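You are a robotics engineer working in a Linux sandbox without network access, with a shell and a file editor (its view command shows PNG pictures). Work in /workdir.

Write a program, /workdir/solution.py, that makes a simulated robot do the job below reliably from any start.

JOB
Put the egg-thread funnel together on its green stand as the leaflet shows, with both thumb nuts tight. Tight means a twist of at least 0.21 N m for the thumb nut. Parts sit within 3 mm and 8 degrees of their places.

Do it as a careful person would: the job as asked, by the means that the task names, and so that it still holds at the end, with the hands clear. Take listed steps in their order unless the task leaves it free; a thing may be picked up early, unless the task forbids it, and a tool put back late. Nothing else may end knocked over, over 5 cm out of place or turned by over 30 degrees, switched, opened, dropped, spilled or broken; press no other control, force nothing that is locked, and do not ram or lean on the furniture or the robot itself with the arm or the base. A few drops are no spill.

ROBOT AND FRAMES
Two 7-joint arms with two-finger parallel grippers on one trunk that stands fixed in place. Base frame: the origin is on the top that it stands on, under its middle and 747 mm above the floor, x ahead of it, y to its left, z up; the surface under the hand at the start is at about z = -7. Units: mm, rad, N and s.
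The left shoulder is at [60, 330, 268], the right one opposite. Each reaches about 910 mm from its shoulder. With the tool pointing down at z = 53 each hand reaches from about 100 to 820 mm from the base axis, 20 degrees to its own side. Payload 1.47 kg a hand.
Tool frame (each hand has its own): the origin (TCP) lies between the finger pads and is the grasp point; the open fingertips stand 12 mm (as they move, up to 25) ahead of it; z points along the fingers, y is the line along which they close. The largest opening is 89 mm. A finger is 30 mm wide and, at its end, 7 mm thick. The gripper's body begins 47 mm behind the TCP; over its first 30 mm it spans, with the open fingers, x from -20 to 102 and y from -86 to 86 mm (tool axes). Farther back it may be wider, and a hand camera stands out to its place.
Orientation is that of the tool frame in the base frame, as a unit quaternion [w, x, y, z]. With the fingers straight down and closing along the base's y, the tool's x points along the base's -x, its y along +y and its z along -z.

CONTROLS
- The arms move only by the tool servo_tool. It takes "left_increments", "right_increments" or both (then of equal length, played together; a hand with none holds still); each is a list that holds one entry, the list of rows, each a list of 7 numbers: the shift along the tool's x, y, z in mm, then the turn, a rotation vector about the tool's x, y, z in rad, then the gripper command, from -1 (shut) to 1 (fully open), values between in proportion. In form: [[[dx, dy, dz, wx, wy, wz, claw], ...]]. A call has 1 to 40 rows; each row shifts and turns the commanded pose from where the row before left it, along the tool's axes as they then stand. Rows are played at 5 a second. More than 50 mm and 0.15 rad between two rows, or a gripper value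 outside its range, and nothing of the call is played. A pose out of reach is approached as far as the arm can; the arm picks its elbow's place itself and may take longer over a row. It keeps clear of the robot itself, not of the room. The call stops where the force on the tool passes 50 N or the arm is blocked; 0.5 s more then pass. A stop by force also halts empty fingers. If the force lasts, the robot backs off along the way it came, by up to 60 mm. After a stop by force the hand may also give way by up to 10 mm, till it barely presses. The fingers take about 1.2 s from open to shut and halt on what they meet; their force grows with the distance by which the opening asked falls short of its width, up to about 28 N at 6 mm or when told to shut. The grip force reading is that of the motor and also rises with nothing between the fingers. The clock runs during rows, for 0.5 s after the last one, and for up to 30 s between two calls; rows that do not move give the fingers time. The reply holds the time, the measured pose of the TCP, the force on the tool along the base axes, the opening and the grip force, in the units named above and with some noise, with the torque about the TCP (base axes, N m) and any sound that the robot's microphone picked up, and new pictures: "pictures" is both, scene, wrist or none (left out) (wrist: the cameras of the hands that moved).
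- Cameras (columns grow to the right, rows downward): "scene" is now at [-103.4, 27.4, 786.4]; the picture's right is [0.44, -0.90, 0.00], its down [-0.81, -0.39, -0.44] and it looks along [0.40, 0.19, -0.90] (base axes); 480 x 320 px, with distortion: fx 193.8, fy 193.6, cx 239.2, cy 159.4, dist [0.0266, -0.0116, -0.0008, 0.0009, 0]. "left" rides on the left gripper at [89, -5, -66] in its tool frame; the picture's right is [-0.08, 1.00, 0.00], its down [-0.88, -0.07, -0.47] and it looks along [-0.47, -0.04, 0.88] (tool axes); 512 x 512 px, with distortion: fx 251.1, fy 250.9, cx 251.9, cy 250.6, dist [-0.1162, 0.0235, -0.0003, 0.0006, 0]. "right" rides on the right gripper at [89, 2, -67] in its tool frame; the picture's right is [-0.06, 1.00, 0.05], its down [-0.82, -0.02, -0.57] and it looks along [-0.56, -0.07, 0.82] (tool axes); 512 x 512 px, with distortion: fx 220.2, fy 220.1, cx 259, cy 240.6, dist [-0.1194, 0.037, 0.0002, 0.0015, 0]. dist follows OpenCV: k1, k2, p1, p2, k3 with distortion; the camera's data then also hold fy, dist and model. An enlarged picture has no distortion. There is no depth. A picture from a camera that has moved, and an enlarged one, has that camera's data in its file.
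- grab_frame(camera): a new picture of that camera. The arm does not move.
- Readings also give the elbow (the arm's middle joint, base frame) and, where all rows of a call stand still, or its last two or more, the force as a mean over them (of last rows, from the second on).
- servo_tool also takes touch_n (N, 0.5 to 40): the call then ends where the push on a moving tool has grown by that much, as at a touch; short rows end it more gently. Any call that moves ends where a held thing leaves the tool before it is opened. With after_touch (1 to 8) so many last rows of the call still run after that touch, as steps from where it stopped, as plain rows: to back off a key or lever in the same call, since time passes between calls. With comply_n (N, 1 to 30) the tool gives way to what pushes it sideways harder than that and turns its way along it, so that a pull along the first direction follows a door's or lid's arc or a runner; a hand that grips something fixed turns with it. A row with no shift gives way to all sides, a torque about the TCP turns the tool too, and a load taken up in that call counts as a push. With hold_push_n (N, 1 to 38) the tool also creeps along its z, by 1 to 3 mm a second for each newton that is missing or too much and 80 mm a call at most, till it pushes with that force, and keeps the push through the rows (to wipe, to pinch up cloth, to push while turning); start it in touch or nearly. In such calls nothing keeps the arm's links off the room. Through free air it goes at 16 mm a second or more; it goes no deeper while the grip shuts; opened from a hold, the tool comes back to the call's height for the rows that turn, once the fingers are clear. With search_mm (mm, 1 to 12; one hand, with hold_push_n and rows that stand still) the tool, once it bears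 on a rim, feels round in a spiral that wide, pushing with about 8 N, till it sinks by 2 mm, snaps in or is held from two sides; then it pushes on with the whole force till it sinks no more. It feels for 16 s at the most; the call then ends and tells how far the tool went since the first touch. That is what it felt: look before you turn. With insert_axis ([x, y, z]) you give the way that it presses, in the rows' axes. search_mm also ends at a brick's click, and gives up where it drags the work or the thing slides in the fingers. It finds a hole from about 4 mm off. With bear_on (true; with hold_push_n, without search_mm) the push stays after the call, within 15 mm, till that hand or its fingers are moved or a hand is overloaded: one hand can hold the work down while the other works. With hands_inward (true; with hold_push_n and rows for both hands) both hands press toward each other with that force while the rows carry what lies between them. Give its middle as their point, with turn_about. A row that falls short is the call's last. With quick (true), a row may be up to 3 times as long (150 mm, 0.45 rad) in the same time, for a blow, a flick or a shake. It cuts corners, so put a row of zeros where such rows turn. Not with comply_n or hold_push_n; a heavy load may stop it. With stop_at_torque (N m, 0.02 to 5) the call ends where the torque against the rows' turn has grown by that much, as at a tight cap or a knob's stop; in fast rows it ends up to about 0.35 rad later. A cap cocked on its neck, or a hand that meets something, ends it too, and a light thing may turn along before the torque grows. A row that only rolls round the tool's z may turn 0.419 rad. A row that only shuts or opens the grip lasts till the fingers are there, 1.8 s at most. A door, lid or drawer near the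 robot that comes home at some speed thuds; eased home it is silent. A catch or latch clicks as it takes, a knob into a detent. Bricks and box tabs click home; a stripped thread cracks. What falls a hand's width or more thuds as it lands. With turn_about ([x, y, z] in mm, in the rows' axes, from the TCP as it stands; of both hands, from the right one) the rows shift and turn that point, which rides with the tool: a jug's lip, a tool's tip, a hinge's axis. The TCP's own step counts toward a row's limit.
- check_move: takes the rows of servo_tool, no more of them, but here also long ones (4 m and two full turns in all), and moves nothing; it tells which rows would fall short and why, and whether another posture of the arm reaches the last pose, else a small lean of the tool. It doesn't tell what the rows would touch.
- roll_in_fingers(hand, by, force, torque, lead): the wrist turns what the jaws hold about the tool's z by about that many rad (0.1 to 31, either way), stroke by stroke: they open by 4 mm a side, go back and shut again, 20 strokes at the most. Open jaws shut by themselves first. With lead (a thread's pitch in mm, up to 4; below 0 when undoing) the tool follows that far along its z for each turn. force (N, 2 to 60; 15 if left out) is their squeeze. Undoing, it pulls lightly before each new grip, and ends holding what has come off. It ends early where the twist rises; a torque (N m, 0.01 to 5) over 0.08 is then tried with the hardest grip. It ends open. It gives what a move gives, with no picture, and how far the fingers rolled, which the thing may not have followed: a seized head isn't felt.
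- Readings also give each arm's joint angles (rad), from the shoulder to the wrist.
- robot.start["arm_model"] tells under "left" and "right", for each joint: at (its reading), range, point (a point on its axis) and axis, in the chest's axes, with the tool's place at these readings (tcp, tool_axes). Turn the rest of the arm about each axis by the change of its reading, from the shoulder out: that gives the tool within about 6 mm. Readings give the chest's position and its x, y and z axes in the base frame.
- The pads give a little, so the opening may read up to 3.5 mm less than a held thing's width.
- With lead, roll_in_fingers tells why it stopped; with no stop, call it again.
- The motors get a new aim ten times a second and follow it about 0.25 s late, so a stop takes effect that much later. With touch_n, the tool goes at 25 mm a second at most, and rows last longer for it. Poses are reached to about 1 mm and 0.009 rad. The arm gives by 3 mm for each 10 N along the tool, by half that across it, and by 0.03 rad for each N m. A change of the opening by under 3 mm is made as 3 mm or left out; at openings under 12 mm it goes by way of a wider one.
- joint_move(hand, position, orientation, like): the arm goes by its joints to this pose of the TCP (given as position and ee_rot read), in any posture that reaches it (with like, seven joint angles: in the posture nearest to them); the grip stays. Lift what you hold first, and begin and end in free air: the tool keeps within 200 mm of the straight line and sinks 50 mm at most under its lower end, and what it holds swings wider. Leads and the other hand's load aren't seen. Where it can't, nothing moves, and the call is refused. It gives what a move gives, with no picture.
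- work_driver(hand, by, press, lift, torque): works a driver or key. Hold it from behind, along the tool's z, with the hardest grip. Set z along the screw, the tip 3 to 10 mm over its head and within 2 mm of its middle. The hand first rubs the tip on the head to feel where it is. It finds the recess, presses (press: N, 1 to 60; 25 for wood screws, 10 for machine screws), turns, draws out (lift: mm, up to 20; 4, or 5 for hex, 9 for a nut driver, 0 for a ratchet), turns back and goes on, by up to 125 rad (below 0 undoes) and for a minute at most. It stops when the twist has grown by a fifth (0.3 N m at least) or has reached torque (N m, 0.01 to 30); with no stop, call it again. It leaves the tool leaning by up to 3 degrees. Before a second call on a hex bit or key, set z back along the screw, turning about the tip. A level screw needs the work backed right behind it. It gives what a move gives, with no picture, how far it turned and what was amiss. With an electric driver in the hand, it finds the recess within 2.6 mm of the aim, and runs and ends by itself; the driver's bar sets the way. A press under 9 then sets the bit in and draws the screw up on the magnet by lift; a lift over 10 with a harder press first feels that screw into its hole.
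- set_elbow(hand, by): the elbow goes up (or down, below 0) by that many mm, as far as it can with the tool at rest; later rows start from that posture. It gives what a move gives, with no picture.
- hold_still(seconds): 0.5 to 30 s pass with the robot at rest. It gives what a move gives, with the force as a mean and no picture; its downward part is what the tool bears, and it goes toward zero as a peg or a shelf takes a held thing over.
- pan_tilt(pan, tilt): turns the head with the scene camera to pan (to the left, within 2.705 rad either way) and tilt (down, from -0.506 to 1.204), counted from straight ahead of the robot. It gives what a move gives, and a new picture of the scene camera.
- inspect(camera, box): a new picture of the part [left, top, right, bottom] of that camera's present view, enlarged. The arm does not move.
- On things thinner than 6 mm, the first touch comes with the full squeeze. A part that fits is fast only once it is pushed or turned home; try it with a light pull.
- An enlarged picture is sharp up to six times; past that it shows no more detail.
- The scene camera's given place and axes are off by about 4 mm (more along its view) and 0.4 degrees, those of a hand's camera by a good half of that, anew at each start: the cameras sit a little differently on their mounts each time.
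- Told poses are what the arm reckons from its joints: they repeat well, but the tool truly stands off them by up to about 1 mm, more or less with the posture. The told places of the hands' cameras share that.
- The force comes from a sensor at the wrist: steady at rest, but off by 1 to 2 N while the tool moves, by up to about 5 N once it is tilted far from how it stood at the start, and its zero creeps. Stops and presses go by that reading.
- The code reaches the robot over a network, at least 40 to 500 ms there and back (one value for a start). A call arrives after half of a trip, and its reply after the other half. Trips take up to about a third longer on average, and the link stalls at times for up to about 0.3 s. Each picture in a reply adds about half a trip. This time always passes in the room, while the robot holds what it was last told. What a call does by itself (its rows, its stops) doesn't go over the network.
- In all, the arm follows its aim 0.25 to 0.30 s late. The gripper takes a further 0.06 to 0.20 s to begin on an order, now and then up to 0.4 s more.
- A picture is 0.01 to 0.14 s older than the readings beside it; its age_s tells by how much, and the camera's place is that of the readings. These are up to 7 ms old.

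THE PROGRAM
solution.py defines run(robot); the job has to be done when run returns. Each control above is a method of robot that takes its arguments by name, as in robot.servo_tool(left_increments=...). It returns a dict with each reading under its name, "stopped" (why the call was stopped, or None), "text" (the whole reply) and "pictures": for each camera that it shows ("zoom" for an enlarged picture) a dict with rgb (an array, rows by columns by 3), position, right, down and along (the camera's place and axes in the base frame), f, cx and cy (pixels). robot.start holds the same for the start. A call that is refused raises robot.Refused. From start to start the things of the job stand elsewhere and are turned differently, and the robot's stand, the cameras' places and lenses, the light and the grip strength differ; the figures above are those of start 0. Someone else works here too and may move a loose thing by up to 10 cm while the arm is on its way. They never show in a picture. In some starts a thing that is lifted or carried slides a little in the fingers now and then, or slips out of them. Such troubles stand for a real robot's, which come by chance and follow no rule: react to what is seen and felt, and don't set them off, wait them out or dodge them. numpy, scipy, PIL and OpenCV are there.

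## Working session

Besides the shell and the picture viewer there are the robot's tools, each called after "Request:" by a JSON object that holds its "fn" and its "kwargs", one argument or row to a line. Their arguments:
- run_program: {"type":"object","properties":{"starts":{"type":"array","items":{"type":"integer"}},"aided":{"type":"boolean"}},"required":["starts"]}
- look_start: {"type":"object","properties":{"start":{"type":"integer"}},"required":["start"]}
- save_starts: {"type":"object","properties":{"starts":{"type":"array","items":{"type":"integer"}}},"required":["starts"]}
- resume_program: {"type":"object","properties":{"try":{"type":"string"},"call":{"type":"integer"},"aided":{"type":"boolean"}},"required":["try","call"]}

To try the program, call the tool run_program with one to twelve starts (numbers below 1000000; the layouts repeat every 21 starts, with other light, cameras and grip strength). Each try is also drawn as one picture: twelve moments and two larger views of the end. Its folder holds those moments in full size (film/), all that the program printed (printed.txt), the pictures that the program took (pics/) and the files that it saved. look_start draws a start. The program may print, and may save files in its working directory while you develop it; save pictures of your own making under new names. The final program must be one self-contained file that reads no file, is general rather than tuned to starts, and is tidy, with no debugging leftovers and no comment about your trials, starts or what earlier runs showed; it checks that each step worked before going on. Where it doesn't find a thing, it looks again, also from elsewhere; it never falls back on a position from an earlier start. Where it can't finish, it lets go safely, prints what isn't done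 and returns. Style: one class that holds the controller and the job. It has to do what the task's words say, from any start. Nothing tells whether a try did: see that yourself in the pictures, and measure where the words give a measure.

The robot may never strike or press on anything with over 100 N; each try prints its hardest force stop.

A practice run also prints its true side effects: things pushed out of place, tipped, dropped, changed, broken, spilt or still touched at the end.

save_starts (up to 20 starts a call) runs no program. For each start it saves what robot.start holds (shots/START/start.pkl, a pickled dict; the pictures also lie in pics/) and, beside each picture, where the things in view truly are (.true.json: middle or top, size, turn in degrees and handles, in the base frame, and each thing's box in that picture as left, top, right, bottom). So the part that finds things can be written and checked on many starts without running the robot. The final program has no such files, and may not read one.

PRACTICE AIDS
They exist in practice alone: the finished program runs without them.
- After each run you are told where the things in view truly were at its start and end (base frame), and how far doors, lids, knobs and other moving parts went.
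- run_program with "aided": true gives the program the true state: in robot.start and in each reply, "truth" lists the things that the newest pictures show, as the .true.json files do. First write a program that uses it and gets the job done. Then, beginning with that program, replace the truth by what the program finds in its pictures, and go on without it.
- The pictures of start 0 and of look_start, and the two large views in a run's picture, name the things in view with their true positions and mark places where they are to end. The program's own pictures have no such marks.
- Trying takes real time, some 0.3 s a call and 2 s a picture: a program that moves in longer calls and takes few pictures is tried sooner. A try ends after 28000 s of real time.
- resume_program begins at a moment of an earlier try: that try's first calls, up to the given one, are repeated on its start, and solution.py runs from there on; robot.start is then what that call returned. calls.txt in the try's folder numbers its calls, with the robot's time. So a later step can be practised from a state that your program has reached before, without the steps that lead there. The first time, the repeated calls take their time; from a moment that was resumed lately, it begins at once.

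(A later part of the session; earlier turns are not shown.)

```bash
cd /workdir && cat src/f_motion.py src/g_find.py
```

```text
class FunnelAssembler:
    """Drives the robot through the job. A step that goes wrong raises RuntimeError and is tried again."""

    def __init__(self, robot):
        self.robot = robot
        self.readings = dict(robot.start)
        self.random = np.random.default_rng(0)
        self.arms = {hand: self.make_arm(hand) for hand in HANDS}
        self.table = shift(300, 0, 0)
        self.things, self.lost = [], []
        self.surveyed = self.stand_in_doubt = False
        self.attempt, self.failures = None, []

    def make_arm(self, hand):
        tool = self.tool(hand)
        chain = make_chain(self.readings["arm_model"][hand], np.array(self.readings["chest position"]))
        camera = make_view(hand, self.readings["pictures"][hand])
        return SimpleNamespace(chain=chain, aim=tool, claw=1.0, load=None, grip=None, sure=False, way_out=None,
                               parks=None, park_balls=None,
                               camera=camera, mount=inverse(tool) @ camera.eye, mount_error=shift())

    # Readings and plain moves

    def call(self, control, **arguments):
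        try:
            reply = getattr(self.robot, control)(**arguments)
        except self.robot.Refused as refusal:
            raise RuntimeError(f"{control} was refused: {refusal}") from None
        self.readings.update(reply)
        return reply

    def tool(self, hand):
        pose = shift(*self.readings[hand + "_position"])
        pose[:3, :3] = Rotation.from_quat(np.roll(self.readings[hand + "_ee_rot"], -1)).as_matrix()
        return pose

    def joints(self, hand):
        return np.array(self.readings[hand + "_joint angles"])

    def opening(self, hand):
        return self.readings[hand + "_grip_width"]

    def rows(self, hand, goal, step):
        """Rows that lead in a straight line from the commanded pose to the goal."""
        arm = self.arms[hand]
        change = inverse(arm.aim) @ goal
        offset, angle = change[:3, 3], turn_vector(change)
        count = int(np.clip(np.ceil(max(norm(offset) / step, norm(angle) / 0.1)), 1, 40))
        return [[*(offset @ turn(*angle * k / count)[:3, :3] / count).tolist(), *(angle / count).tolist(), arm.claw]
                for k in range(count)]

    def slide(self, hand, goal, step=20.0, touch=None):
        """Moves the tool straight to the goal. Tells whether it got there rather than stopping at a touch."""
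        options = {"touch_n": touch} if touch else {}
        reply = self.call("servo_tool", **{hand + "_increments": [self.rows(hand, goal, step)]}, **options)
        error = (self.tool(hand) - goal)[:3, 3]
        missed = norm(error) > 4
        self.arms[hand].aim = self.tool(hand) if reply["stopped"] or missed else shift(*0.3 * error) @ goal
        if reply["stopped"] and not (touch and "changed by as much" in reply["stopped"]):
            raise RuntimeError(f"the {hand} hand was stopped: {reply['stopped']}")
        if missed and not reply["stopped"]:
            raise RuntimeError(f"the {hand} hand fell short")
        return not reply["stopped"]

    def set_opening(self, hand, width):
        arm = self.arms[hand]
        arm.claw = float(np.clip(width / 44.4 - 1, -1, 1))
        self.call("servo_tool", **{hand + "_increments": [[[0.0] * 6 + [arm.claw]]]})

    # Keeping clear

    def solids(self, *but):
        """Everything that a hand may meet but the arms, as (shape, pose) pairs."""
        level = self.table[2, 3] if self.surveyed else 0.0
        fixed = [(MAST, shift()), (WALLS, self.table), (GROUND, shift(z=level))]
        fixed += [(ARM_FOOT, shift(*arm.chain.shoulder[:2])) for arm in self.arms.values()]
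        held = [arm.load for arm in self.arms.values()]
        return fixed + [(thing.kind.shape, thing.pose) for thing in self.things
                        if not any(thing is other for other in (*but, *held))]

    def body(self, hand, joints=None):
        """Balls round a whole arm and its hand."""
        inner, outer, tool = arm_balls(self.arms[hand].chain, self.joints(hand) if joints is None else joints)
        tool = self.tool(hand) if joints is None else tool[0]
        return np.vstack([inner[0], outer[0], carried(tool, hand_balls(self.opening(hand)))])

    def gaps(self, hand, joints, balls, solids, other):
        """The clearance of each posture, with these balls on the tool and the other arm's balls where given."""
        inner, outer, tool = arm_balls(self.arms[hand].chain, joints)
        far = np.concatenate([outer, carried(tool, balls)], 1)
        moving = np.concatenate([inner[:, 8:], far], 1)
        gaps = [clearance(moving, solids), ball_clearance(moving, other),
                ball_clearance(far[:, 6:], inner[:, :13]) + 5]
        if not self.surveyed:
            gaps.append(np.min(far[..., 2] - far[..., 3], 1) - TALLEST)
        return np.min(gaps, 0)

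    def tool_balls(self, hand):
        """Balls round a hand as it is and round what it holds."""
        arm = self.arms[hand]
        balls = [finger_balls(self.opening(hand))[::3], palm_balls(self.opening(hand))]
        if arm.load:
            balls.append(carried(arm.grip, as_balls(arm.load.kind)))
        return np.vstack(balls)

    def route(self, hand, goal, margin):
        """Postures that lead from the arm's present one to the goal through free air, or None."""
        chain, start = self.arms[hand].chain, self.joints(hand)
        room = self.tool_balls(hand), self.solids(), self.body(other_hand(hand))
        lifted = [nearest(chain, shift(z=rise) @ forward(chain, end)[3][0], end)
                  for end in (start, goal) for rise in (70, 150, 250)]
        sweep, form, roll = grid(np.arange(-2.4, 1.7, 0.4), range(len(EASY_BENDS)), (start[6], goal[6], 0))
        stops = np.vstack([q for q in lifted if q is not None] + [easy_postures(sweep, *EASY_BENDS[form].T, 0, roll)])
        nodes = np.vstack([start, goal, stops[self.gaps(hand, stops, *room) > margin]])
        lengths = norm((nodes[:, None] - nodes) * JOINT_WEIGHTS) + 0.2

        def free(a, b):
            path = np.linspace(a, b, int(norm((b - a) * JOINT_WEIGHTS) / 0.04) + 3)
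            gaps, height = self.gaps(hand, path, *room), forward(chain, path)[3][:, 2, 3]
            gone = np.linspace(0, 1, len(path)) * norm((b - a) * JOINT_WEIGHTS)
            need = np.minimum(np.minimum(gaps[0] + 50 * gone, gaps[-1] + 50 * gone[::-1]) - 2, margin)
            return np.all(gaps >= need) and height.min() > min(height[0], height[-1]) - 35

        queue, routes = [(0, 0, 0, 0)], {}
        for _ in range(600):
            while queue and queue[0][2] in routes:
                heapq.heappop(queue)
            if not queue or 1 in routes:
                break
            _, length, node, before = heapq.heappop(queue)
            if node == 0 or free(nodes[before], nodes[node]):
                routes[node] = routes.get(before, []) + [node]
                for after, more in enumerate(lengths[node]):
                    left = lengths[after, 1] * (after != 1)
                    heapq.heappush(queue, (length + more + left, length + more, after, node))
        return list(nodes[routes[1]]) if 1 in routes else None

    def hop(self, hand, joints, splits=3):
        """Takes an arm to a nearby posture by its joints. A hop that is refused is tried in halves."""
        arm = self.arms[hand]
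        pose = forward(arm.chain, joints)[3][0]
        try:
            reply = self.call("joint_move", hand=hand, position=pose[:3, 3].tolist(), like=joints.tolist(),
                              orientation=np.roll(Rotation.from_matrix(pose[:3, :3]).as_quat(), 1).tolist())
        except RuntimeError:
            if not splits:
                raise
            self.hop(hand, (self.joints(hand) + joints) / 2, splits - 1)
            return self.hop(hand, joints, splits - 1)
        arm.aim = self.tool(hand) if reply["stopped"] else pose
        if reply["stopped"]:
            raise RuntimeError(f"the {hand} arm was stopped: {reply['stopped']}")
        if unlike(arm.chain, self.joints(hand), joints)[0] > 0.8:
            raise RuntimeError(f"the {hand} arm took another posture")

    def travel(self, hand, goal):
        """Takes an arm to a posture by its joints, in hops that are short enough to keep to the route."""
        stops = self.route(hand, goal, 25) or self.route(hand, goal, 10)
        if not stops:
            raise RuntimeError(f"no free way for the {hand} arm")
        for a, b in zip(stops, stops[1:]):
            tools = forward(self.arms[hand].chain, np.linspace(a, b, 8))[3]
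            turning = norm(turn_vector(inverse(tools[:-1]) @ tools[1:])).sum()
            hops = max(np.abs(b - a)[:6].max() / 1.3, abs(b - a)[6] / 1.8, turning / 2.2)
            for joints in np.linspace(a, b, int(hops) + 2)[1:]:
                self.hop(hand, joints)

    def choose_parks(self):
        """Gives each arm postures of rest, first those that are turned as far to its own side as there is room."""
        sweep, form = grid(np.arange(-2.4, 0.5, 0.2), range(3))
        choices = easy_postures(sweep, *EASY_BENDS[form].T)
        for hand, arm in self.arms.items():
            gaps = self.gaps(hand, choices, palm_balls(89), self.solids(), MAST_BALLS)
            order = np.argsort(3 * np.abs(sweep + 1.6) + form - np.minimum(gaps, 45))
            arm.parks = choices[order[:max(np.sum(gaps > 30), 1)]]
            inner, outer, tool = arm_balls(arm.chain, arm.parks)
            arm.park_balls = np.concatenate([inner, outer, carried(tool, palm_balls(89))], 1)

    def park_gaps(self, hand, joints):
        """How far each park of the other arm is from this one in all of these postures."""
        inner, outer, tool = arm_balls(self.arms[hand].chain, joints)
        busy = np.concatenate([inner, outer, carried(tool, palm_balls(60))], 1)
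        return ball_clearance(self.arms[other_hand(hand)].park_balls, busy.reshape(-1, 4))

    def park(self, hand, gaps=0.0):
        """Sends an arm to the best of its parks, given their gaps from the other arm's work."""
        arm = self.arms[hand]
        there = unlike(arm.chain, arm.parks, self.joints(hand)) < 0.3
        merit = np.minimum(gaps, 80) - 0.5 * np.arange(len(arm.parks))
        if not there[np.argmax(merit + 20 * there)]:
            self.travel(hand, arm.parks[np.argmax(merit)])

    # Looking

    def view(self, camera, picture):
        balls = [self.body(hand)[:-2 if hand == camera else None] for hand in HANDS]
        loads = [(arm.load.kind.shape, self.tool(hand) @ arm.grip) for hand, arm in self.arms.items() if arm.load]
        view = make_view(camera, picture, np.vstack(balls + [MAST_BALLS]), loads)
        if camera in HANDS:
            view.eye = view.eye @ self.arms[camera].mount_error
        return view

    def look(self, hand, thing=None):
        """A view from a hand's camera, enlarged round a thing if one is given and it is small in the picture."""
        arm = self.arms[hand]
        if thing:
            arm.camera.eye = self.tool(hand) @ arm.mount
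            uv = pixels(arm.camera, placed(thing.pose, skin(thing.kind.shape, 10)))
            side = max(1.8 * np.ptp(uv, axis=0).max(), 90)
            if side < 300:
                corner = np.clip((uv.min(0) + uv.max(0) - side) / 2, 0, arm.camera.size - side)
                reply = self.call("inspect", camera=hand, box=np.r_[corner, corner + side].astype(int).tolist())
                return self.view(hand, reply["pictures"]["zoom"])
        return self.view(hand, self.call("grab_frame", camera=hand)["pictures"][hand])

    def find_table(self):
        pictures = [self.call("pan_tilt", pan=pan, tilt=1.1)["pictures"]["scene"] for pan in (-0.6, 0.6)]
        views = [self.view("scene", picture) for picture in pictures]
        for view in views:
            read_colours(view, self.table)
        found = search(TABLE, FLAT, views, shift(325), (225, 500), 1)
        if not found:
            raise RuntimeError("the table wasn't found")
        self.table = found[0][1] @ turn(z=np.pi * (found[0][1][0, 0] < 0))

    def outlooks(self, hand, spots):
        """Random postures high over the table, their cameras' places, and which of the spots each would show."""
        arm, other = self.arms[hand], self.body(other_hand(hand))
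        spans = (-2.4, 1.7), (-1.1, 0.3), (1.3, 2.6), (-0.6, 0.6), (-2.8, 2.8)
        joints = easy_postures(*(self.random.uniform(*span, 900) for span in spans))
        joints = joints[self.gaps(hand, joints, self.tool_balls(hand), self.solids(), other) > 30]
        inner, outer, tools = arm_balls(arm.chain, joints)
        eyes, shows = tools @ arm.mount, []
        for eye, balls in zip(eyes, np.concatenate([inner, outer], 1)):
            (x, y, z), way = local(eye, spots).T, eye[:3, 3] - spots
            shows.append((np.abs(x) < 0.8 * z) & (np.abs(y + 0.3 * z) < 0.5 * z) & (norm(way) < 600)
                         & (unit(way)[:, 2] > 0.72)
                         & ~behind_balls(eye[:3, 3], spots, np.vstack([balls, other[:27], MAST_BALLS]), 8))
        return joints, eyes[:, :3, 3], np.array(shows)

    def survey(self, area, radius):
        """Views from above, so chosen that each spot within reach in an area shows from two sides."""
        x, y = grid(np.linspace(-390, 390, 27), np.linspace(-625, 625, 43))
        spots = placed(self.table, np.c_[x, y, 0 * x + 8])
        reach = np.min([norm((spots - arm.chain.shoulder)[:, :2]) for arm in self.arms.values()], 0)
        spots = spots[(reach < 680) & (reach > 65) & (norm(local(area, spots)) < radius)]
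        worth, views = np.full(len(spots), 3.0), []
        for hand in HANDS:
            self.park(other_hand(hand))
            joints, eyes, shows = self.outlooks(hand, spots)
            shows[:, spots[:, 1] < 0] &= hand == "right"
            while (shows @ worth).max() > 27:
                best = np.argmax(shows @ worth / (3 + norm((joints - self.joints(hand)) * JOINT_WEIGHTS)))
                seen = shows[best].copy()
                shows[norm(eyes - eyes[best]) < 120] &= ~seen
                with suppress(RuntimeError):
                    self.travel(hand, joints[best])
                    views.append(self.look(hand))
                    worth[seen] //= 3
        return views


    # Finding the things

    def of_kind(self, kind):
        return [thing for thing in self.things if thing.kind is kind]

    def screens(self, *but):
        """Everything that may hide something from a camera but what the views themselves know of."""
        return self.solids(*but)[3:]

    def guesses(self, kind, views, area, reach, count):
        """Scores and rough poses for a kind of thing. The plate rest is mostly hidden under what lies on it."""
        if kind is not REST:
            return [guess for rest in kind.rests for guess in search(kind, rest, views, area, reach, count)]
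        under = [shift(z=area[2, 3] - thing.pose[2, 3]) @ thing.pose
                 for thing in self.of_kind(PLATE) + self.of_kind(GASKET)]
        return [(0.5, shift(*np.mean(under, 0)[:3, 3] - pose[:3, 3]) @ pose @ turn(z=yaw) @ shift(x))
                for pose in under for yaw, x in zip(*grid(np.linspace(-0.3, 0.3, 5), (-12, 0, 12)))]

    def candidates(self, kind, views, area, reach, count):
        """Things of a kind that the views show in an area, the likeliest first and none inside a known thing."""
        scene, rated = self.screens(), []
        for score, pose in self.guesses(kind, views, area, reach, count):
            thing = make_thing(kind, pose)
            fit([thing], views, scene, LOOSE if kind is LEAFLET else LEVEL, np.array([0.5, 0.25, 0.1]) * kind.grain)
            rated.append((score + 2 * thing.support, thing))
        found = []
        for rating, thing in sorted(rated, key=lambda pair: -pair[0]):
            core = np.r_[middle(thing), 0].reshape(1, 1, 4)
            if rating > 1.0 and clearance(core, scene + [(kind.shape, other.pose) for other in found])[0] > 2:
                found.append(thing)
        return found

    def missing(self, kind):
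        return sum(entry is kind for entry in INVENTORY) - len(self.of_kind(kind))

    def identify(self, kinds, views, area, reach=(400, 635)):
        """Adds to the known things those of these kinds that are missing and that the views show in an area."""
        for view in views:
            read_colours(view, self.table)
        for shape, pose in self.screens():
            cover(views, shape, pose)
        for kind in filter(self.missing, kinds):
            for thing in self.candidates(kind, views, area, reach, 4 * self.missing(kind))[:self.missing(kind)]:
                self.things.append(thing)
                cover(views, kind.shape, thing.pose)

    def calibrate(self, views, slack):
        """Finds how the cameras sit on the hands from the things in many views."""
        things = [thing for thing in self.things if thing.kind not in (LEAFLET, REST, SPOUT)]
        errors = fit(things, views, self.screens(*things), slack, (2.5, 1.5, 1), mount_slack=np.repeat((2.5, 0.004), 3))
        for hand, arm in self.arms.items():
            arm.mount_error = arm.mount_error @ errors[hand]

    def settle(self, thing):
        """Puts a thing at the height of the way of resting that it is nearest to."""
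        height = thing.pose[2, 3] - self.table[2, 3]
        rest = min(thing.kind.rests, key=lambda rest: abs(rest[2, 3] - height) + 50 * abs(rest - thing.pose)[2, 2])
        thing.pose = levelled(thing.kind, shift(z=rest[2, 3] - height) @ thing.pose)

    def feel_table(self):
        """Takes the table's level by touching it with the fingertips."""
        for spot in self.free_spots():
            hand = HANDS[int(spot[1, 3] < 0)]
            tool = shift(*spot[:3, 3]) @ turn(y=np.pi) @ shift(z=-fingertip(self.opening(hand)))
            found = self.stance(hand, shift(z=np.linspace(0, HOVER, 4)) @ tool, self.solids())
            if found:
                self.go_to(Move(hand, tool, FLAT, None, None, *found))
                self.arms[hand].way_out = self.arms[hand].aim
                self.slide(hand, shift(z=8) @ tool)
                if not self.slide(hand, shift(z=-8) @ tool, 1.5, touch=2):
                    self.table[2, 3] += (self.tool(hand) - tool)[2, 3]
                return self.withdraw(hand)

    def take_stock(self):
        """Looks the table over for the things, twice if some don't show, and measures where they are."""
        self.things, self.surveyed, views = [], False, []
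        for hand in HANDS:
            self.slide(hand, shift(z=max(345 - self.tool(hand)[2, 3], 0)) @ self.tool(hand), 40)
            self.set_opening(hand, 30)
        self.find_table()
        self.choose_parks()
        self.table[2, 3] = -5
        for _ in range(2):
            if len(self.things) < len(INVENTORY):
                views += self.survey(self.table, 1000)
                self.identify((LEAFLET, STAND, GASKET, FUNNEL, PLATE, RACK, PAN, SIEVE, LID), views, self.table)
                if len(self.things) < 5:
                    raise RuntimeError("too few things were found")
                self.calibrate(views, LEVEL)
                self.table[2, 3] = np.median([thing.pose[2, 3] for thing in self.things if thing.kind.rests[-1] is FLAT])
                self.identify((REST, NUT, SPOUT), views, self.table)
        self.surveyed = True
        self.feel_table()
        for thing in self.things:
            if thing.kind is not LEAFLET:
                self.settle(thing)
        self.calibrate(views, RESTING)
        return True

    def find_again(self, kind, pose=None):
        """Looks for a missing thing, first round where it was last and then all over the table."""
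        places = [] if pose is None else [(shift(*pose[:2, 3], self.table[2, 3]), 150, (140, 140))]
        for place, radius, reach in places + [(self.table, 1000, (400, 635))]:
            known = len(self.things)
            self.identify([kind], self.survey(place, radius), place, reach)
            if len(self.things) > known:
                return self.settle(self.things[-1])
        raise RuntimeError(f"the {kind.name} wasn't found")

    def assembly(self):
        return [thing for thing in self.things if thing.seated or thing.kind is STAND]

    def move_assembly(self, change):
        for thing in self.assembly():
            thing.pose = change @ thing.pose

    def find_assembly(self):
        """Looks for the stand round where it was, and takes what sits on it along."""
        assembly, before = self.assembly(), self.of_kind(STAND)[0].pose
        views, known = self.survey(before, 250), self.things
        self.things = [thing for thing in known if not any(thing is part for part in assembly)]
        self.identify([STAND], views, before, (140, 140))
        found, self.things, self.stand_in_doubt = self.of_kind(STAND), known, False
        for stand in found:
            self.settle(stand)
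            self.move_assembly(stand.pose @ turn(z=np.pi * (dot(stand.pose[:3, 0], before[:3, 0]) < 0)) @ inverse(before))
```

```bash
cd /workdir && cat src/h_plan.py src/i_work.py src/z_run.py
```

```text
    # Planning

    def columns(self):
        """The room round the arms' columns that the robot keeps the hands out of."""
        return [(ARM_COLUMN, shift(*arm.chain.shoulder[:2])) for arm in self.arms.values()]

    def misgivings(self, tools):
        """A cost for tool poses that are like those at which something has gone wrong."""
        return 2.5 * sum((norm((tools - pose)[..., :3, 3]) < 30) & (norm((tools - pose)[..., :3, :3]).max(-1) < 0.25)
                         for pose in self.failures)

    def stance(self, hand, path, solids):
        """The easiest clear postures along a straight path of tool poses and their cost, or None."""
        chain = self.arms[hand].chain
        joints = postures(chain, path[0])
        joints = joints[np.argsort(strain(chain, joints))[:60]]
        if not len(joints):
            return None
        room = palm_balls(60)[6:], solids, self.arms[other_hand(hand)].park_balls[0, :8]
        gaps = self.gaps(hand, joints, *room)
        costs = strain(chain, joints) + 15 / np.maximum(gaps, 1)
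        far = max(norm(path[0, :2, 3] - chain.shoulder[:2]) - 420, 0) / 100
        for first in joints[np.argsort(costs + 1000 * (gaps < 6))[:min(np.sum(gaps >= 6), 9):3]]:
            way = [first]
            for pose in path[1:]:
                way.append(nearest(chain, pose, way[-1]) if way[-1] is not None else None)
            if way[-1] is not None and np.abs(np.diff(way, axis=0)).max() < 0.5:
                way = np.array(way)
                gap = min(self.gaps(hand, way, *room).min(), self.park_gaps(hand, way).max())
                if gap >= 6:
                    return way, strain(chain, way).max() + 15 / gap + far + 3 * max(1.1 - way[:, 3].min(), 0)
        return None

    def grips(self, thing, skew):
        """Cost, tool pose and opening of each grip that has room at a thing, with the hand turned askew to it."""
        grip, near = thing.kind.grip, self.solids(thing) + self.columns()
        poses, costs = holds(grip)
        point = placed(thing.pose, grip.heights[0] * UP)[0]
        tools = shift(*point) @ turn(z=skew) @ shift(*-point) @ thing.pose @ poses
        fits = clearance(carried(poses, finger_balls(grip.width + 1)), [(thing.kind.shape, FLAT)]) > -0.5
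        fits &= (tools[:, 2, 2] < -0.35) & (np.abs(tools[:, 2, 1]) < 0.3)
        if not fits.any():
            return []
        choices, tools, costs = [], tools[fits], (costs + self.misgivings(tools))[fits] + 6 * abs(skew)
        for play, cost in ((16, 0), (8, 1.5), (28, 1.5), (44, 2))[:4 if skew else 2]:
            balls = carried(tools, gripping_balls(grip.width + play, grip.width))
            fingers = carried(tools, finger_balls(grip.width + play))
            clear = (clearance(balls, near) > 1.2) & (clearance(fingers, [(thing.kind.shape, thing.pose)]) > 2.5)
            total = costs + cost + 5 / np.maximum(clearance(balls, near[:2] + near[3:]), 1)
            choices += [(total[i], tools[i], grip.width + play) for i in np.flatnonzero(clear)]
        return sorted(choices, key=lambda choice: choice[0])

    def grasps(self, thing):
        """Ways to pick a thing up, roughly the best first."""
        solids = self.solids(thing)
        for cost, tool, opening in (choice for skew in thing.kind.grip.skews for choice in self.grips(thing, skew)):
            hold, balls = inverse(thing.pose) @ tool, gripping_balls(opening, thing.kind.grip.width)
            load = carried(inverse(hold), as_balls(thing.kind))
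            for way in HOVER * unit(np.array([UP, UP - tool[:3, 2], -tool[:3, 2]])):
                path = shift(*np.outer(way, np.linspace(0, 1, 10))) @ tool
                if (clearance(carried(path[1:], balls), solids + self.columns()).min() > 2
                        and clearance(carried(path[1:], load), solids).min() > -1.5):
                    for hand in HANDS:
                        found = self.stance(hand, path[::3], solids)
                        if found:
                            yield Move(hand, hold, thing.pose, opening, way, found[0], cost + found[1])
                    break

    def placing(self, thing, hand, hold, seats, entry, drop):
        """The best way to bring a thing that is held like this down to one of these seats, or None."""
        grip, solids = thing.kind.grip, self.solids(thing)
        opening = grip.width + (6 if thing.kind is SPOUT else 14)
        balls, near = gripping_balls(opening, grip.squeezed or grip.width), solids + self.columns()
        rises, best = np.arange(0, drop + 0.1, 1.5), None
        for seat in seats:
            clear = clearance(carried(shift(z=rises) @ seat @ hold, balls), near) > 0.7
            rise = rises[np.argmax(clear)]
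            path = shift(z=np.linspace(rise, entry + CLEAR, 7)) @ seat @ hold
            if clear.any() and clearance(carried(path, balls), near).min() > 0.5:
                found = self.stance(hand, path[::3], solids)
                cost = found and found[1] + rise / 6 + 0.1 * found[0][0, 6] ** 2 + self.misgivings(seat @ hold)
                if found and (best is None or cost < best.cost):
                    best = Move(hand, hold, seat, opening, rise * UP, found[0], cost)
        return best

    def seating(self, thing, hand, hold, step):
        """The best way to seat a part that is held like this, or None. A nut must lie on the tool's axis."""
        if step.kind is NUT and (hold[2, 2] > -0.995 or norm(hold[:2, 3]) > 3):
            return None
        yaws = np.linspace(0, 2 * np.pi, 16 if is_round(step.kind) else 2, False)
        seats = self.of_kind(step.host)[0].pose @ step.seat @ turn(z=yaws)
        return self.placing(thing, hand, hold, seats, step.entry, step.drop)

    def direct_grasp(self, thing, step, choices=4):
        """The best way to pick a part up from which it can go straight to its seat, or None."""
        plans = []
        for grasp in islice(self.grasps(thing), 60):
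            seating = self.seating(thing, grasp.hand, grasp.hold, step)
            if seating:
                plans.append(grasp._replace(cost=grasp.cost + seating.cost))
            if len(plans) == choices:
                break
        return min(plans, key=lambda plan: plan.cost, default=None)

    def free_spots(self, *but):
        """Poses on the table that are far from everything and easy to reach, the best first."""
        x, y = grid(np.arange(-360, 361, 30), np.arange(-570, 571, 30))
        spots = self.table @ shift(x, y)
        room = clearance(carried(spots, np.array([(0, 0, 10, 0)])), self.solids(*but)[:2] + self.screens(*but), 130)
        reach = np.array([norm((spots[:, :3, 3] - arm.chain.shoulder)[:, :2]) for arm in self.arms.values()])
        merit = room - 0.5 * np.abs(reach.min(0) - 370) - 0.2 * np.maximum(reach.max(0) - 650, 0)
        chosen = []
        for i in np.argsort(-merit)[:150]:
            if room[i] > 45 and all(norm((spots[i] - spot)[:3, 3]) > 100 for spot in chosen):
                chosen.append(spots[i])
        return chosen[:5]

    def laying_down(self, thing, hand, hold, step=None):
        """A way to lay a held thing on the table, where given so that a new grip serves the step, or None."""
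        solids = self.solids(thing)
        for spot in self.free_spots(thing):
            options = []
            for yaw in np.linspace(0, 2 * np.pi, 8, False):
                pose = spot @ turn(z=yaw) @ thing.kind.rests[0]
                if clearance(carried(pose[None], as_balls(thing.kind)), solids[:2] + solids[3:])[0] > 20:
                    rolls = np.linspace(0, 2 * np.pi, 8 if thing.kind is SPOUT else 1, False)
                    options.append(self.placing(thing, hand, hold, pose @ turn(z=rolls), 0, 4))
            for move in sorted(filter(None, options), key=lambda move: move.cost)[:3]:
                moved, thing.pose = thing.pose, levelled(thing.kind, move.pose)
                serves = step is None or self.direct_grasp(thing, step, 1)
                thing.pose = moved
                if serves:
                    return move
        return None

    def plan_grasp(self, thing, step):
        """A way to pick a part up, for its seat if that can be done and else for laying it down elsewhere."""
        grasp = self.direct_grasp(thing, step)
        if grasp is None or grasp.cost > 12:
            for other in sorted(islice(self.grasps(thing), 8), key=lambda move: move.cost):
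                worth_it = grasp is None or other.cost < grasp.cost - 9
                if worth_it and self.laying_down(thing, other.hand, other.hold, step):
                    return other
        if grasp is None:
            raise RuntimeError(f"no grip for the {thing.kind.name}")
        return grasp


    # Measuring at close range

    def can_slide(self, hand, goal):
        """Whether a straight way to the goal is clear for the arm, the hand and its load."""
        arm, way = self.arms[hand], [self.joints(hand)]
        for pose in shift(*np.outer((arm.aim - goal)[:3, 3], np.linspace(0.75, 0, 4))) @ goal:
            way.append(nearest(arm.chain, pose, way[-1]))
            if way[-1] is None or np.abs(way[-1] - way[-2]).max() > 0.5:
                return False
        solids = self.solids()
        gaps = self.gaps(hand, np.array(way[1:]), self.tool_balls(hand), solids, self.body(other_hand(hand)))
        return gaps.min() > 5 and clearance(carried(goal[None], self.tool_balls(hand)), self.columns())[0] > 5

    def side_views(self, hand, aside, thing=None):
        """Views from both sides of where the hand is, of one thing if that is given."""
        centre, views = self.arms[hand].aim, []
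        across = unit(centre[:3, 1] * (1, 1, 0))
        for side in (aside, -aside):
            for goal in shift(*side * across[:2], np.array([0, 40])) @ centre:
                if self.can_slide(hand, goal):
                    self.slide(hand, goal, 25)
                    views.append(self.look(hand, thing))
                    self.slide(hand, centre, 25)
                    break
        return views or [self.look(hand, thing)]

    def lose(self, thing, trouble):
        """Notes that a thing has to be looked for."""
        self.things = [other for other in self.things if other is not thing]
        self.lost.append(thing)
        raise RuntimeError(f"the {thing.kind.name} {trouble}")

    def sight(self, hand, thing):
        """Measures where a loose thing lies."""
        slack = LOOSE * (1, 1, 0.3, 1, 1, 1) if 0.5 < thing.pose[2, 2] < 0.999 else RESTING
        starts = shift(*grid((0, -0.8, 0.8), (0, -0.8, 0.8)) * np.array(thing.kind.grain)) @ thing.pose
        seen = best_fit(thing.kind, starts, [self.look(hand, thing)], self.screens(thing), slack)
        if seen.support < 0.35:
            self.lose(thing, "isn't where it was")
        thing.pose = levelled(thing.kind, seen.pose)

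    def check_hold(self, hand):
        """Makes sure that the load is still between the fingers. A soft one shows only in the grip's force."""
        arm = self.arms[hand]
        thing, grip = arm.load, arm.load.kind.grip
        thing.pose = self.tool(hand) @ arm.grip
        excess = self.opening(hand) - (grip.squeezed or grip.width)
        if not -3.5 < excess < 4 or self.readings[hand + "_finger_force"] < 1:
            arm.load = None
            self.set_opening(hand, grip.width + 8)
            self.lose(thing, "isn't in the fingers")

    def sight_load(self, hand):
        """Measures how the load sits in the fingers, where it may have slid."""
        self.check_hold(hand)
        arm, view = self.arms[hand], self.look(hand, self.arms[hand].load)
        kind, tool, view.loads = as_held(arm.load.kind, self.opening(hand)), self.tool(hand), []
        x, z, pitch = grid((0, -0.8, 0.8), (0, 0.8), (0, -0.2, 0.2))
        pivot = tool @ shift(z=fingertip(self.opening(hand)) - 5)
        starts = pivot @ shift(x * kind.grain, 0, z * kind.grain) @ turn(y=pitch) @ inverse(pivot) @ tool @ arm.grip
        seen = best_fit(kind, starts, [view], [], HELD, tool[:3, :3])
        arm.sure = seen.support > 0.5
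        if not arm.sure:
            raise RuntimeError(f"the {kind.name} doesn't show well in the fingers")
        change, arm.grip = inverse(arm.grip) @ inverse(tool) @ seen.pose, inverse(tool) @ seen.pose
        if norm(change[:3, 3]) > 3.5 or norm(turn_vector(change)) > 0.07:
            raise RuntimeError(f"the {kind.name} has slid in the fingers")

    def sight_host(self, host, views):
        """Measures where a part of the assembly is, and with it the whole. Tells whether it was there."""
        seen = make_thing(host.kind, host.pose)
        fit([seen], views, self.screens(host), STANDING, (3, 1.5, 0.8, 0.4))
        if seen.support > 0.3:
            self.move_assembly(seen.pose @ inverse(host.pose))
        return seen.support > 0.3

    def check_seat(self, hand, thing, host):
        """Makes sure that a part sits in its place, if need be by a second look from both sides."""
        on_host = inverse(host.pose) @ thing.pose
        self.sight_host(host, [self.look(hand)])
        thing.pose = host.pose @ on_host
        for again in (False, True):
            views = self.side_views(hand, 40, thing) if again else [self.look(hand, thing)]
            seen = best_fit(thing.kind, shift(z=np.array([0, 4, 8])) @ thing.pose, views, self.screens(thing), SEATED)
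            error = middle(seen) - middle(thing)
            if seen.support > 0.45 and np.abs(error).max() < 3.3 and dot(seen.pose[:3, 2], UP) > 0.99:
                thing.seated = True
                return
        if seen.support <= 0.45:
            self.lose(thing, "isn't on its seat")
        thing.pose = seen.pose
        raise RuntimeError(f"the {thing.kind.name} doesn't sit right")

    # Handling

    def go_to(self, move):
        """Makes room for an arm's work and takes the arm to where that begins."""
        self.attempt = move.pose @ move.hold
        self.park(other_hand(move.hand), self.park_gaps(move.hand, move.joints))
        self.travel(move.hand, move.joints[-1])

    def withdraw(self, hand):
        """Takes a hand back out of where it has reached in."""
        arm = self.arms[hand]
        way_out, arm.way_out = arm.way_out, None
        if way_out is not None:
            self.slide(hand, way_out, 15)

    def pick(self, thing, grasp):
        """Picks a thing up, with a look at it from afar and one from close by."""
        hand, arm = grasp.hand, self.arms[grasp.hand]
        self.set_opening(hand, grasp.opening)
        self.go_to(grasp)
        arm.way_out = arm.aim
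        self.sight(hand, thing)
        self.slide(hand, shift(*0.3 * grasp.way) @ thing.pose @ grasp.hold)
        self.sight(hand, thing)
        tool = thing.pose @ grasp.hold
        self.slide(hand, shift(*0.25 * grasp.way) @ tool)
        if not self.slide(hand, tool, 4, touch=4) and norm((self.tool(hand) - tool)[:3, 3]) > 2.5:
            raise RuntimeError(f"the fingers met something at the {thing.kind.name}")
        grip = inverse(self.tool(hand)) @ thing.pose
        grip[1, 3] = inverse(grasp.hold)[1, 3]
        if thing.kind is NUT and thing.pose[2, 3] - self.table[2, 3] > 100:
            self.unscrew(hand)
        self.set_opening(hand, thing.kind.grip.squeezed)
        arm.load, arm.grip, arm.sure, arm.way_out = thing, grip, True, shift(*grasp.way) @ arm.aim
        self.check_hold(hand)
        if not self.slide(hand, shift(*0.2 * grasp.way) @ arm.aim, 6, touch=12):
            self.let_go(hand, grasp.opening)
            raise RuntimeError(f"the {thing.kind.name} doesn't come away")
        self.withdraw(hand)
        self.check_hold(hand)

    def let_go(self, hand, opening):
        arm = self.arms[hand]
        arm.load.pose, arm.load = self.tool(hand) @ arm.grip, None
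        self.set_opening(hand, opening)

    def lay_down(self, hand, step=None):
        """Lays the load on the table, if possible so that a new grip serves the step."""
        arm = self.arms[hand]
        thing, hold = arm.load, inverse(arm.grip)
        move = self.laying_down(thing, hand, hold, step) or self.laying_down(thing, hand, hold)
        if not move:
            raise RuntimeError(f"no place to lay the {thing.kind.name} down")
        self.go_to(move)
        self.check_hold(hand)
        arm.way_out = shift(z=40) @ arm.aim
        if self.slide(hand, shift(z=12) @ move.pose @ hold, touch=5):
            self.slide(hand, shift(z=-2) @ move.pose @ hold, 2, touch=2)
        self.let_go(hand, move.opening)
        self.settle(thing)
        self.withdraw(hand)

    def roll(self, hand, way):
        """Turns a nut down (1) or up (-1) its stud for a while. Tells why that stopped, if it did."""
        arm = self.arms[hand]
        options = {"torque": TIGHTENING} if way > 0 else {}
        reply = self.call("roll_in_fingers", hand=hand, by=31 * way, lead=THREAD_PITCH * way, **options)
        arm.aim, arm.claw = self.tool(hand), self.opening(hand) / 44.4 - 1
        return reply["stopped"] or ""

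    def screw(self, hand, lowest):
        """Turns a nut down till the twist shows that it is tight. Tells whether it did before the tool got too low."""
        for _ in range(6):
            stop = self.roll(hand, 1)
            if stop or self.tool(hand)[2, 3] < lowest:
                return "torque asked for" in stop
        return False

    def unscrew(self, hand):
        """Turns a nut up till it has come off its stud."""
        for _ in range(5):
            if self.roll(hand, -1):
                return

    def seat(self, move, step):
        """Brings the load over its seat, measures both, lowers it and checks how it sits."""
        hand, arm = move.hand, self.arms[move.hand]
        thing, host = arm.load, self.of_kind(step.host)[0]
        on_host = inverse(host.pose) @ move.pose
        self.go_to(move)
        self.stand_in_doubt = not self.sight_host(host, self.side_views(hand, 30 if is_round(thing.kind) else 70))
        if self.stand_in_doubt:
            raise RuntimeError(f"the {host.kind.name} isn't where it was")
        self.sight_load(hand)
        seat = host.pose @ on_host
        tool = seat @ inverse(arm.grip)
        arm.way_out = shift(z=step.entry + CLEAR) @ tool
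        self.slide(hand, shift(z=step.entry + 6) @ tool, 12)
        self.slide(hand, shift(z=move.way[2] or -1.5) @ tool, 2.5, touch=3)
        self.check_hold(hand)
        short = (self.tool(hand) - tool)[2, 3]
        if short > step.drop + 1:
            raise RuntimeError(f"the {thing.kind.name} stopped {short:.0f} mm above its seat")
        fast = step.kind is not NUT or self.screw(hand, tool[2, 3] - 1)
        self.let_go(hand, move.opening)
        thing.pose, arm.way_out = seat, shift(z=60) @ arm.aim
        self.withdraw(hand)
        if not fast:
            raise RuntimeError(f"the {thing.kind.name} didn't get tight")
        self.check_seat(hand, thing, host)

    # The job

    def recover(self):
        """Gets the hands out of where they were and finds again what has been lost."""
        for hand, arm in self.arms.items():
            if arm.load:
                self.check_hold(hand)
            self.withdraw(hand)
        if self.stand_in_doubt:
            self.find_assembly()
        while self.lost:
            thing = self.lost.pop()
            self.find_again(thing.kind, thing.pose)

    def do_step(self, step):
        """Takes a step further from whatever state it is in. Tells whether it is done."""
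        self.recover()
        for hand, arm in self.arms.items():
            if arm.load:
                move = arm.sure and self.seating(arm.load, hand, inverse(arm.grip), step)
                if move and self.misgivings(move.pose @ move.hold) < 7:
                    self.seat(move, step)
                    return True
                self.lay_down(hand, step)
        if self.missing(step.host) or all(thing.seated for thing in self.of_kind(step.kind)):
            self.find_again(step.host if self.missing(step.host) else step.kind)
            return False
        thing = min((thing for thing in self.of_kind(step.kind) if not thing.seated), key=lambda thing: thing.tries)
        thing.tries += 1
        self.pick(thing, self.plan_grasp(thing, step))
        return False

    def persist(self, work, *arguments, rounds):
        """Repeats a piece of work till it tells that it is done. Tells whether it was."""
        for _ in range(rounds):
            self.attempt = None
            try:
                if work(*arguments):
                    return True
            except RuntimeError as trouble:
                print(f"Trying again: {trouble}.")
                self.failures += [] if self.attempt is None else [self.attempt]
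        return False

    def leave(self, hand):
        """Puts down what a hand may still hold and takes it clear of the work."""
        self.withdraw(hand)
        if self.arms[hand].load:
            self.lay_down(hand)
        self.park(hand)
        return True

    def assemble(self):
        """Does the leaflet's steps in their order, and says what is left if one of them fails."""
        steps = list(STEPS)
        if self.persist(self.take_stock, rounds=3):
            while steps and self.persist(self.do_step, steps[0], rounds=16):
                steps.pop(0)
            for hand in sorted(HANDS, key=lambda hand: self.tool(hand)[2, 3]):
                self.persist(self.leave, hand, rounds=3)
        print("Not done: " + ", ".join(step.kind.name for step in steps) if steps else "The funnel is together.")


def run(robot):
    FunnelAssembler(robot).assemble()
```

```bash
cd /workdir && cat dev/dbg.py dev/mkres.py dev/replay.py dev/t10.py; ls dev runs
```

```text
def run(robot):
    import pickle,time,traceback,copy,sys
    np.set_printoptions(precision=1,suppress=True,linewidth=200)
    RES=globals().get('RESUME')
    if RES:
        robot.start.update({k:v for k,v in RES['start'].items() if k not in robot.start or k=='pictures'})
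    job=FunnelAssembler(robot); truth={}; log=open('log.txt','w'); n=[RES['n'] if RES else 0]; shots=[0]; fits=[]
    NAME={'funnel':'copper funnel','spout':'brass spout','sieve':'yolk sieve','lid':'funnel lid','stand':'funnel stand'}
    def say(*a): print(n[0],*a,file=log,flush=True)
    call=job.call
    def spy(control,**a):
        try: r=call(control,**a)
        except RuntimeError as e: say('  REFUSED',str(e)[:150]); raise
        n[0]+=1
        if r.get('truth') is not None and r.get('pictures'): truth['now']=r['truth']
        if r.get('stopped') and 'changed by as much' not in r['stopped']: say('  STOP',control,r['stopped'][:200])
        if control=='roll_in_fingers': say('  roll',[l for l in r['text'].split('\n') if 'rolled' in l or 'strokes' in l],job.tool(a['hand'])[:3,3],job.joints(a['hand']),'w',job.opening(a['hand']))
        for line in (r.get('text') or '').split('\n'):
            if 'out of reach' in line: say('  SHORT',line[:250])
            if 'sound' in line or 'heard' in line or 'microphone' in line: say('  SOUND',line[:150])
        return r
    job.call=spy
    def err(th):
        tr=[t for t in truth.get('now',[]) if t['name']==NAME.get(th.kind.name,th.kind.name)]
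        if not tr: return ''
        t=min(tr,key=lambda t:norm(middle(th)-t['centre']))
        return 'err %s tilt %.1f/%s'%(middle(th)-t['centre'],np.degrees(np.arccos(min(th.pose[2,2],1))),t['tilt'])
    view=job.view
    def spy_view(camera,picture):
        v=view(camera,picture); v.file=shots[0]; shots[0]+=1; v.truth=truth.get('now'); return v
    job.view=spy_view
    def plain_shape(sh): return [tuple(b) for b in sh]
    def state():
        idx=lambda t:next(i for i,o in enumerate(job.things) if o is t)
        return dict(things=[(t.kind.name,t.pose.copy(),t.seated,t.tries) for t in job.things],lost=[(t.kind.name,t.pose.copy()) for t in job.lost],failures=list(job.failures),table=job.table.copy(),readings={k:v for k,v in job.readings.items() if k not in('pictures','truth','text')},
          arms={h:dict(aim=a.aim,claw=a.claw,grip=a.grip,sure=a.sure,load=idx(a.load) if a.load else None,mount=a.mount,mount_error=a.mount_error,way_out=a.way_out) for h,a in job.arms.items()},truth=truth.get('now'))
    states={}
    plain=globals()['fit']; plain_best=globals()['best_fit']
    def note(who,before,th,views,scene,slack,rest,spreads=None):
        fits.append(dict(n=n[0],who=who,name=th.kind.name,shape=plain_shape(th.kind.shape),before=before,after=th.pose.copy(),support=th.support,scene=[(plain_shape(sh),P) for sh,P in scene],slack=slack,spreads=spreads,rest=rest,
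            views=[dict({k:x for k,x in vars(v).items() if k not in('tone','hue','free','loads')},loads=[(plain_shape(sh),P) for sh,P in v.loads]) for v in views]))
        say('  fit',who,th.kind.name,'sup %.2f'%th.support,'moved',middle(th)-middle(make_thing(th.kind,before)),np.degrees(turn_vector(th.pose@inverse(before))),err(th))
    def spy_fit(things,views,scene,slack,spreads,*a,**k):
        before=things[0].pose.copy(); r=plain(things,views,scene,slack,spreads,*a,**k); who=sys._getframe(1).f_code.co_name
        if job.surveyed and len(things)==1 and who!='best_fit': note(who,before,things[0],views,scene,slack,a,spreads)
        return r
    def spy_best(kind,poses,views,scene,slack,*a):
        th=plain_best(kind,poses,views,scene,slack,*a); note(sys._getframe(1).f_code.co_name,poses[0],th,views,scene,slack,a); return th
    globals()['fit']=spy_fit; globals()['best_fit']=spy_best
    def wrap(name,info):
        f=getattr(job,name)
        def g(*a,**k):
            say(name,info(*a),'t %.0f'%job.readings['clock']); states[(n[0],name)]=state()
            try: return f(*a,**k)
            except RuntimeError as e:
                if name in('do_step','take_stock','leave'): say('  ERROR',e); states[(n[0],'error')]=state()
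                raise
        setattr(job,name,g)
    pit=lambda T:'p%.0f'%np.degrees(np.arcsin(np.clip(T[2,0],-1,1)))
    wrap('pick',lambda t,g:'%s %s %s %s c%.1f w%.0f'%(t.kind.name,middle(t),g.hand,pit(t.pose@g.hold),g.cost,g.opening))
    wrap('seat',lambda m,s:'%s %s ^%.0f'%(s.kind.name,pit(m.pose@m.hold),m.way[2]))
    wrap('lay_down',lambda h,s=None:h)
    wrap('feel_table',lambda:job.table[2,3])
    wrap('take_stock',lambda:'')
    wrap('leave',lambda h:h)
    wrap('find_again',lambda k,p=None:k.name)
    wrap('find_assembly',lambda:'')
    wrap('calibrate',lambda *a:'%.1f %d things'%(job.table[2,3],len(job.things)))
    wrap('do_step',lambda s:s.kind.name)
    wrap('let_go',lambda h,o:'w %.1f f %.1f z %.1f'%(job.opening(h),job.readings[h+'_finger_force'],(job.tool(h)@job.arms[h].grip)[2,3]-job.table[2,3]))
    if RES:
        K={k.name:k for k in INVENTORY}; S=RES['state']; job.table=S['table']; job.surveyed=True; job.choose_parks(); job.failures=S['failures']
        for name,P,seated,tries in S['things']:
            t=make_thing(K[name],P); t.seated=seated; t.tries=tries; job.things.append(t)
        job.lost=[make_thing(K[name],P) for name,P in S['lost']]
        for h,a in S['arms'].items():
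            vars(job.arms[h]).update(a); job.arms[h].load=None if a['load'] is None else job.things[a['load']]
        job.take_stock=lambda:True
        del STEPS[:sum(t.seated for t in job.things)]
        if RES.get('steps'): del STEPS[RES['steps']:]
    try:
        if RES and RES.get('code'): exec(RES['code'],dict(globals(),job=job,say=say,robot=robot,truth=truth))
        else: job.assemble()
    except Exception: print(traceback.format_exc()[-1500:]); say(traceback.format_exc())
    start={k:v for k,v in robot.start.items() if k in('arm_model','chest position')}
    start['pictures']={h:{k:(v if k!='rgb' else v.shape) for k,v in robot.start['pictures'][h].items()} for h in HANDS}
    pickle.dump(dict(states=states,fits=fits,start=start),open('dbg.pkl','wb'))
    print('calls',n[0],'clock',job.readings['clock'])
# usage: mkres.py run n [steps | code.py]  -> solution.py that resumes from the state logged at call n
import sys,pickle,base64,glob,os,numpy as np
run,n=sys.argv[1],int(sys.argv[2]); D=pickle.load(open(f'/workdir/runs/{run}/dbg.pkl','rb'))
keys=[k for k in D['states'] if k[0]==n]; key=([k for k in keys if k[1]=='do_step'] or keys)[0]; print(key)
S=dict(D['states'][key]); S.pop('truth'); R=dict(n=n,state=S,start=D['start'])
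if len(sys.argv)>3:
    if sys.argv[3].isdigit(): R['steps']=int(sys.argv[3])
    else: R['code']=open(sys.argv[3]).read()
open('/tmp/res.py','w').write('\n\nimport pickle,base64\nRESUME=pickle.loads(base64.b64decode(%r))\nfor _p in RESUME["start"]["pictures"].values(): _p["rgb"]=np.zeros(_p["rgb"],np.uint8)\n'%base64.b64encode(pickle.dumps(R)))
os.system('python /workdir/src/build.py /tmp/res.py /workdir/dev/dbg.py')
exec(open('/workdir/dev/fake.py').read())
from PIL import Image
K={k.name:k for k in INVENTORY}
def load_run(run): return pickle.load(open(f'/workdir/runs/{run}/dbg.pkl','rb'))
def job_at(run,key):
    D=load_run(run); S=D['states'][key]; s=int(run.split('start')[1].split('_')[0])%21
    f=Fake(s if s<20 else 0); f.st.update(S['readings']); job=FunnelAssembler(f); job.readings.update(S['readings']); job.table=S['table']; job.surveyed=True; job.choose_parks()
    for n,P,seated,failed in S['things']:
        t=make_thing(K[n],P); t.seated=seated; t.tries=failed; job.things.append(t)
    for h,a in S['arms'].items():
        vars(job.arms[h]).update(a); job.arms[h].load=None if a['load'] is None else job.things[a['load']]
    job.failures=S.get('failures',[]); job.truth=S['truth']; return job
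def bands(sh): return [Band(*b) for b in sh]
def get_view(run,m):
    v=SimpleNamespace(**m); v.loads=[(bands(sh),P) for sh,P in m['loads']]
    v.rgb=np.asarray(Image.open(sorted(glob.glob(f'/workdir/runs/{run}/pics/*.png'),key=lambda f:int(os.path.basename(f).split('_')[0]))[3+m['file']]).convert('RGB'))
    v.tone=make_view(v.camera,dict(rgb=v.rgb,position=[0,0,0],right=[1,0,0],down=[0,1,0],along=[0,0,1],f=1,cx=0,cy=0)).tone; v.hue=v.free=None; return v
def get_fit(run,F):
    return K[F['name']]._replace(shape=bands(F['shape'])),[get_view(run,m) for m in F['views']],[(bands(sh),P) for sh,P in F['scene']]
def overlay(v,kind,pose,scene,col=(0,255,255),im=None,gain=1.3):
    im=np.clip(v.rgb[:,:,::-1]*gain,0,255).astype(np.uint8) if im is None else im
    im=np.ascontiguousarray(im); draw(im,v,visible_edges(v,make_thing(kind,pose),scene)[0],col,r=0.9); return im
exec(open('/workdir/dev/fake.py').read())
K={k.name:k for k in INVENTORY}
def world(s):
    W=pickle.load(open(f'/workdir/dev/worlds/world{s}.pkl','rb')); job=FunnelAssembler(Fake(s)); job.table=W['table']; job.surveyed=True
    job.things=[make_thing(K[n],levelled(K[n],P)) for n,P in W['things']]
    for t in job.things:
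        if t.kind.grip:
            r=min(t.kind.rests,key=lambda r:abs(r[2,3]+job.table[2,3]-t.pose[2,3])+50*abs(r[2,2]-t.pose[2,2])); t.pose[2,3]=r[2,3]+job.table[2,3]
        elif t.kind in (STAND,REST): t.pose[2,3]=job.table[2,3]
    job.choose_parks(); return job
def desc(T): return 'p%.0f'%np.degrees(np.arcsin(np.clip(T[2,0],-1,1)))
if __name__=='__main__':
  for s in map(int,sys.argv[1:]):
    job=world(s); out=[]; t0=time.time()
    for step in STEPS:
        t=[t for t in job.of_kind(step.kind) if not t.seated][0]
        try:
            g=job.plan_grasp(t,step); tag=''
            if not job.seating(t,g.hand,g.hold,step):
                tag='REGRASP%s(%s %s %.1f)'%(middle(t)[:2].round(),g.hand[0],desc(t.pose@g.hold)+('' if t.kind is not SPOUT or abs(g.hold[2,1])<.1 else 'SKEW%.1f'%g.hold[2,1]),g.cost); m=job.laying_down(t,g.hand,g.hold,step); t.pose=levelled(t.kind,m.pose); g=job.plan_grasp(t,step)
            m=job.seating(t,g.hand,g.hold,step)
            out.append('%s%s:%s %s>%s%s c%.1f'%(tag,step.kind.name.split()[-1][:3],g.hand[0],desc(t.pose@g.hold)+('' if t.kind is not SPOUT or abs(g.hold[2,1])<.1 else 'SKEW%.1f'%g.hold[2,1]),desc(m.pose@g.hold),'^%.0f'%m.way[2] if m.way[2] else '',g.cost)); t.pose=m.pose
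        except RuntimeError as e: out.append('FAIL %s %s'%(t.kind.name,middle(t).round())); t.pose=job.of_kind(step.host)[0].pose@step.seat
        t.seated=True
    print(s,' | '.join(out),'%.0f s'%(time.time()-t0),flush=True)
dev:
base.py
dbg.py
dims.py
e1.py
e2.py
e3.py
e4.py
e5.py
e6.py
e7.py
e8.py
fake.py
kin.py
layouts.py
lib.py
meas.py
mkres.py
replay.py
showfit.py
t1.py
t10.py
t11.py
t2.py
t3.py
t4.py
t5.py
t6.py
t7.py
t8.py
t9.py
util.py
vis.py
worlds

runs:
002_start1
003_start1
004_start1
006_start1
007_start1
008_start1
009_start1
010_start1
011_start10
011_start14
012_start0
012_start1
012_start2
012_start3
012_start4
012_start5
012_start6
012_start7
012_start8
012_start9
013_start10
013_start11
013_start12
013_start13
013_start14
013_start15
013_start16
013_start17
013_start18
013_start19
014_start1
014_start2
014_start5
014_start9
015_start1
015_start2
015_start5
015_start9
016_start9
017_start9
018_start9
019_start1
019_start2
019_start5
019_start9
020_start2
021_start9
022_start9
023_start9
024_start5
025_start0
025_start17
025_start19
025_start7
```

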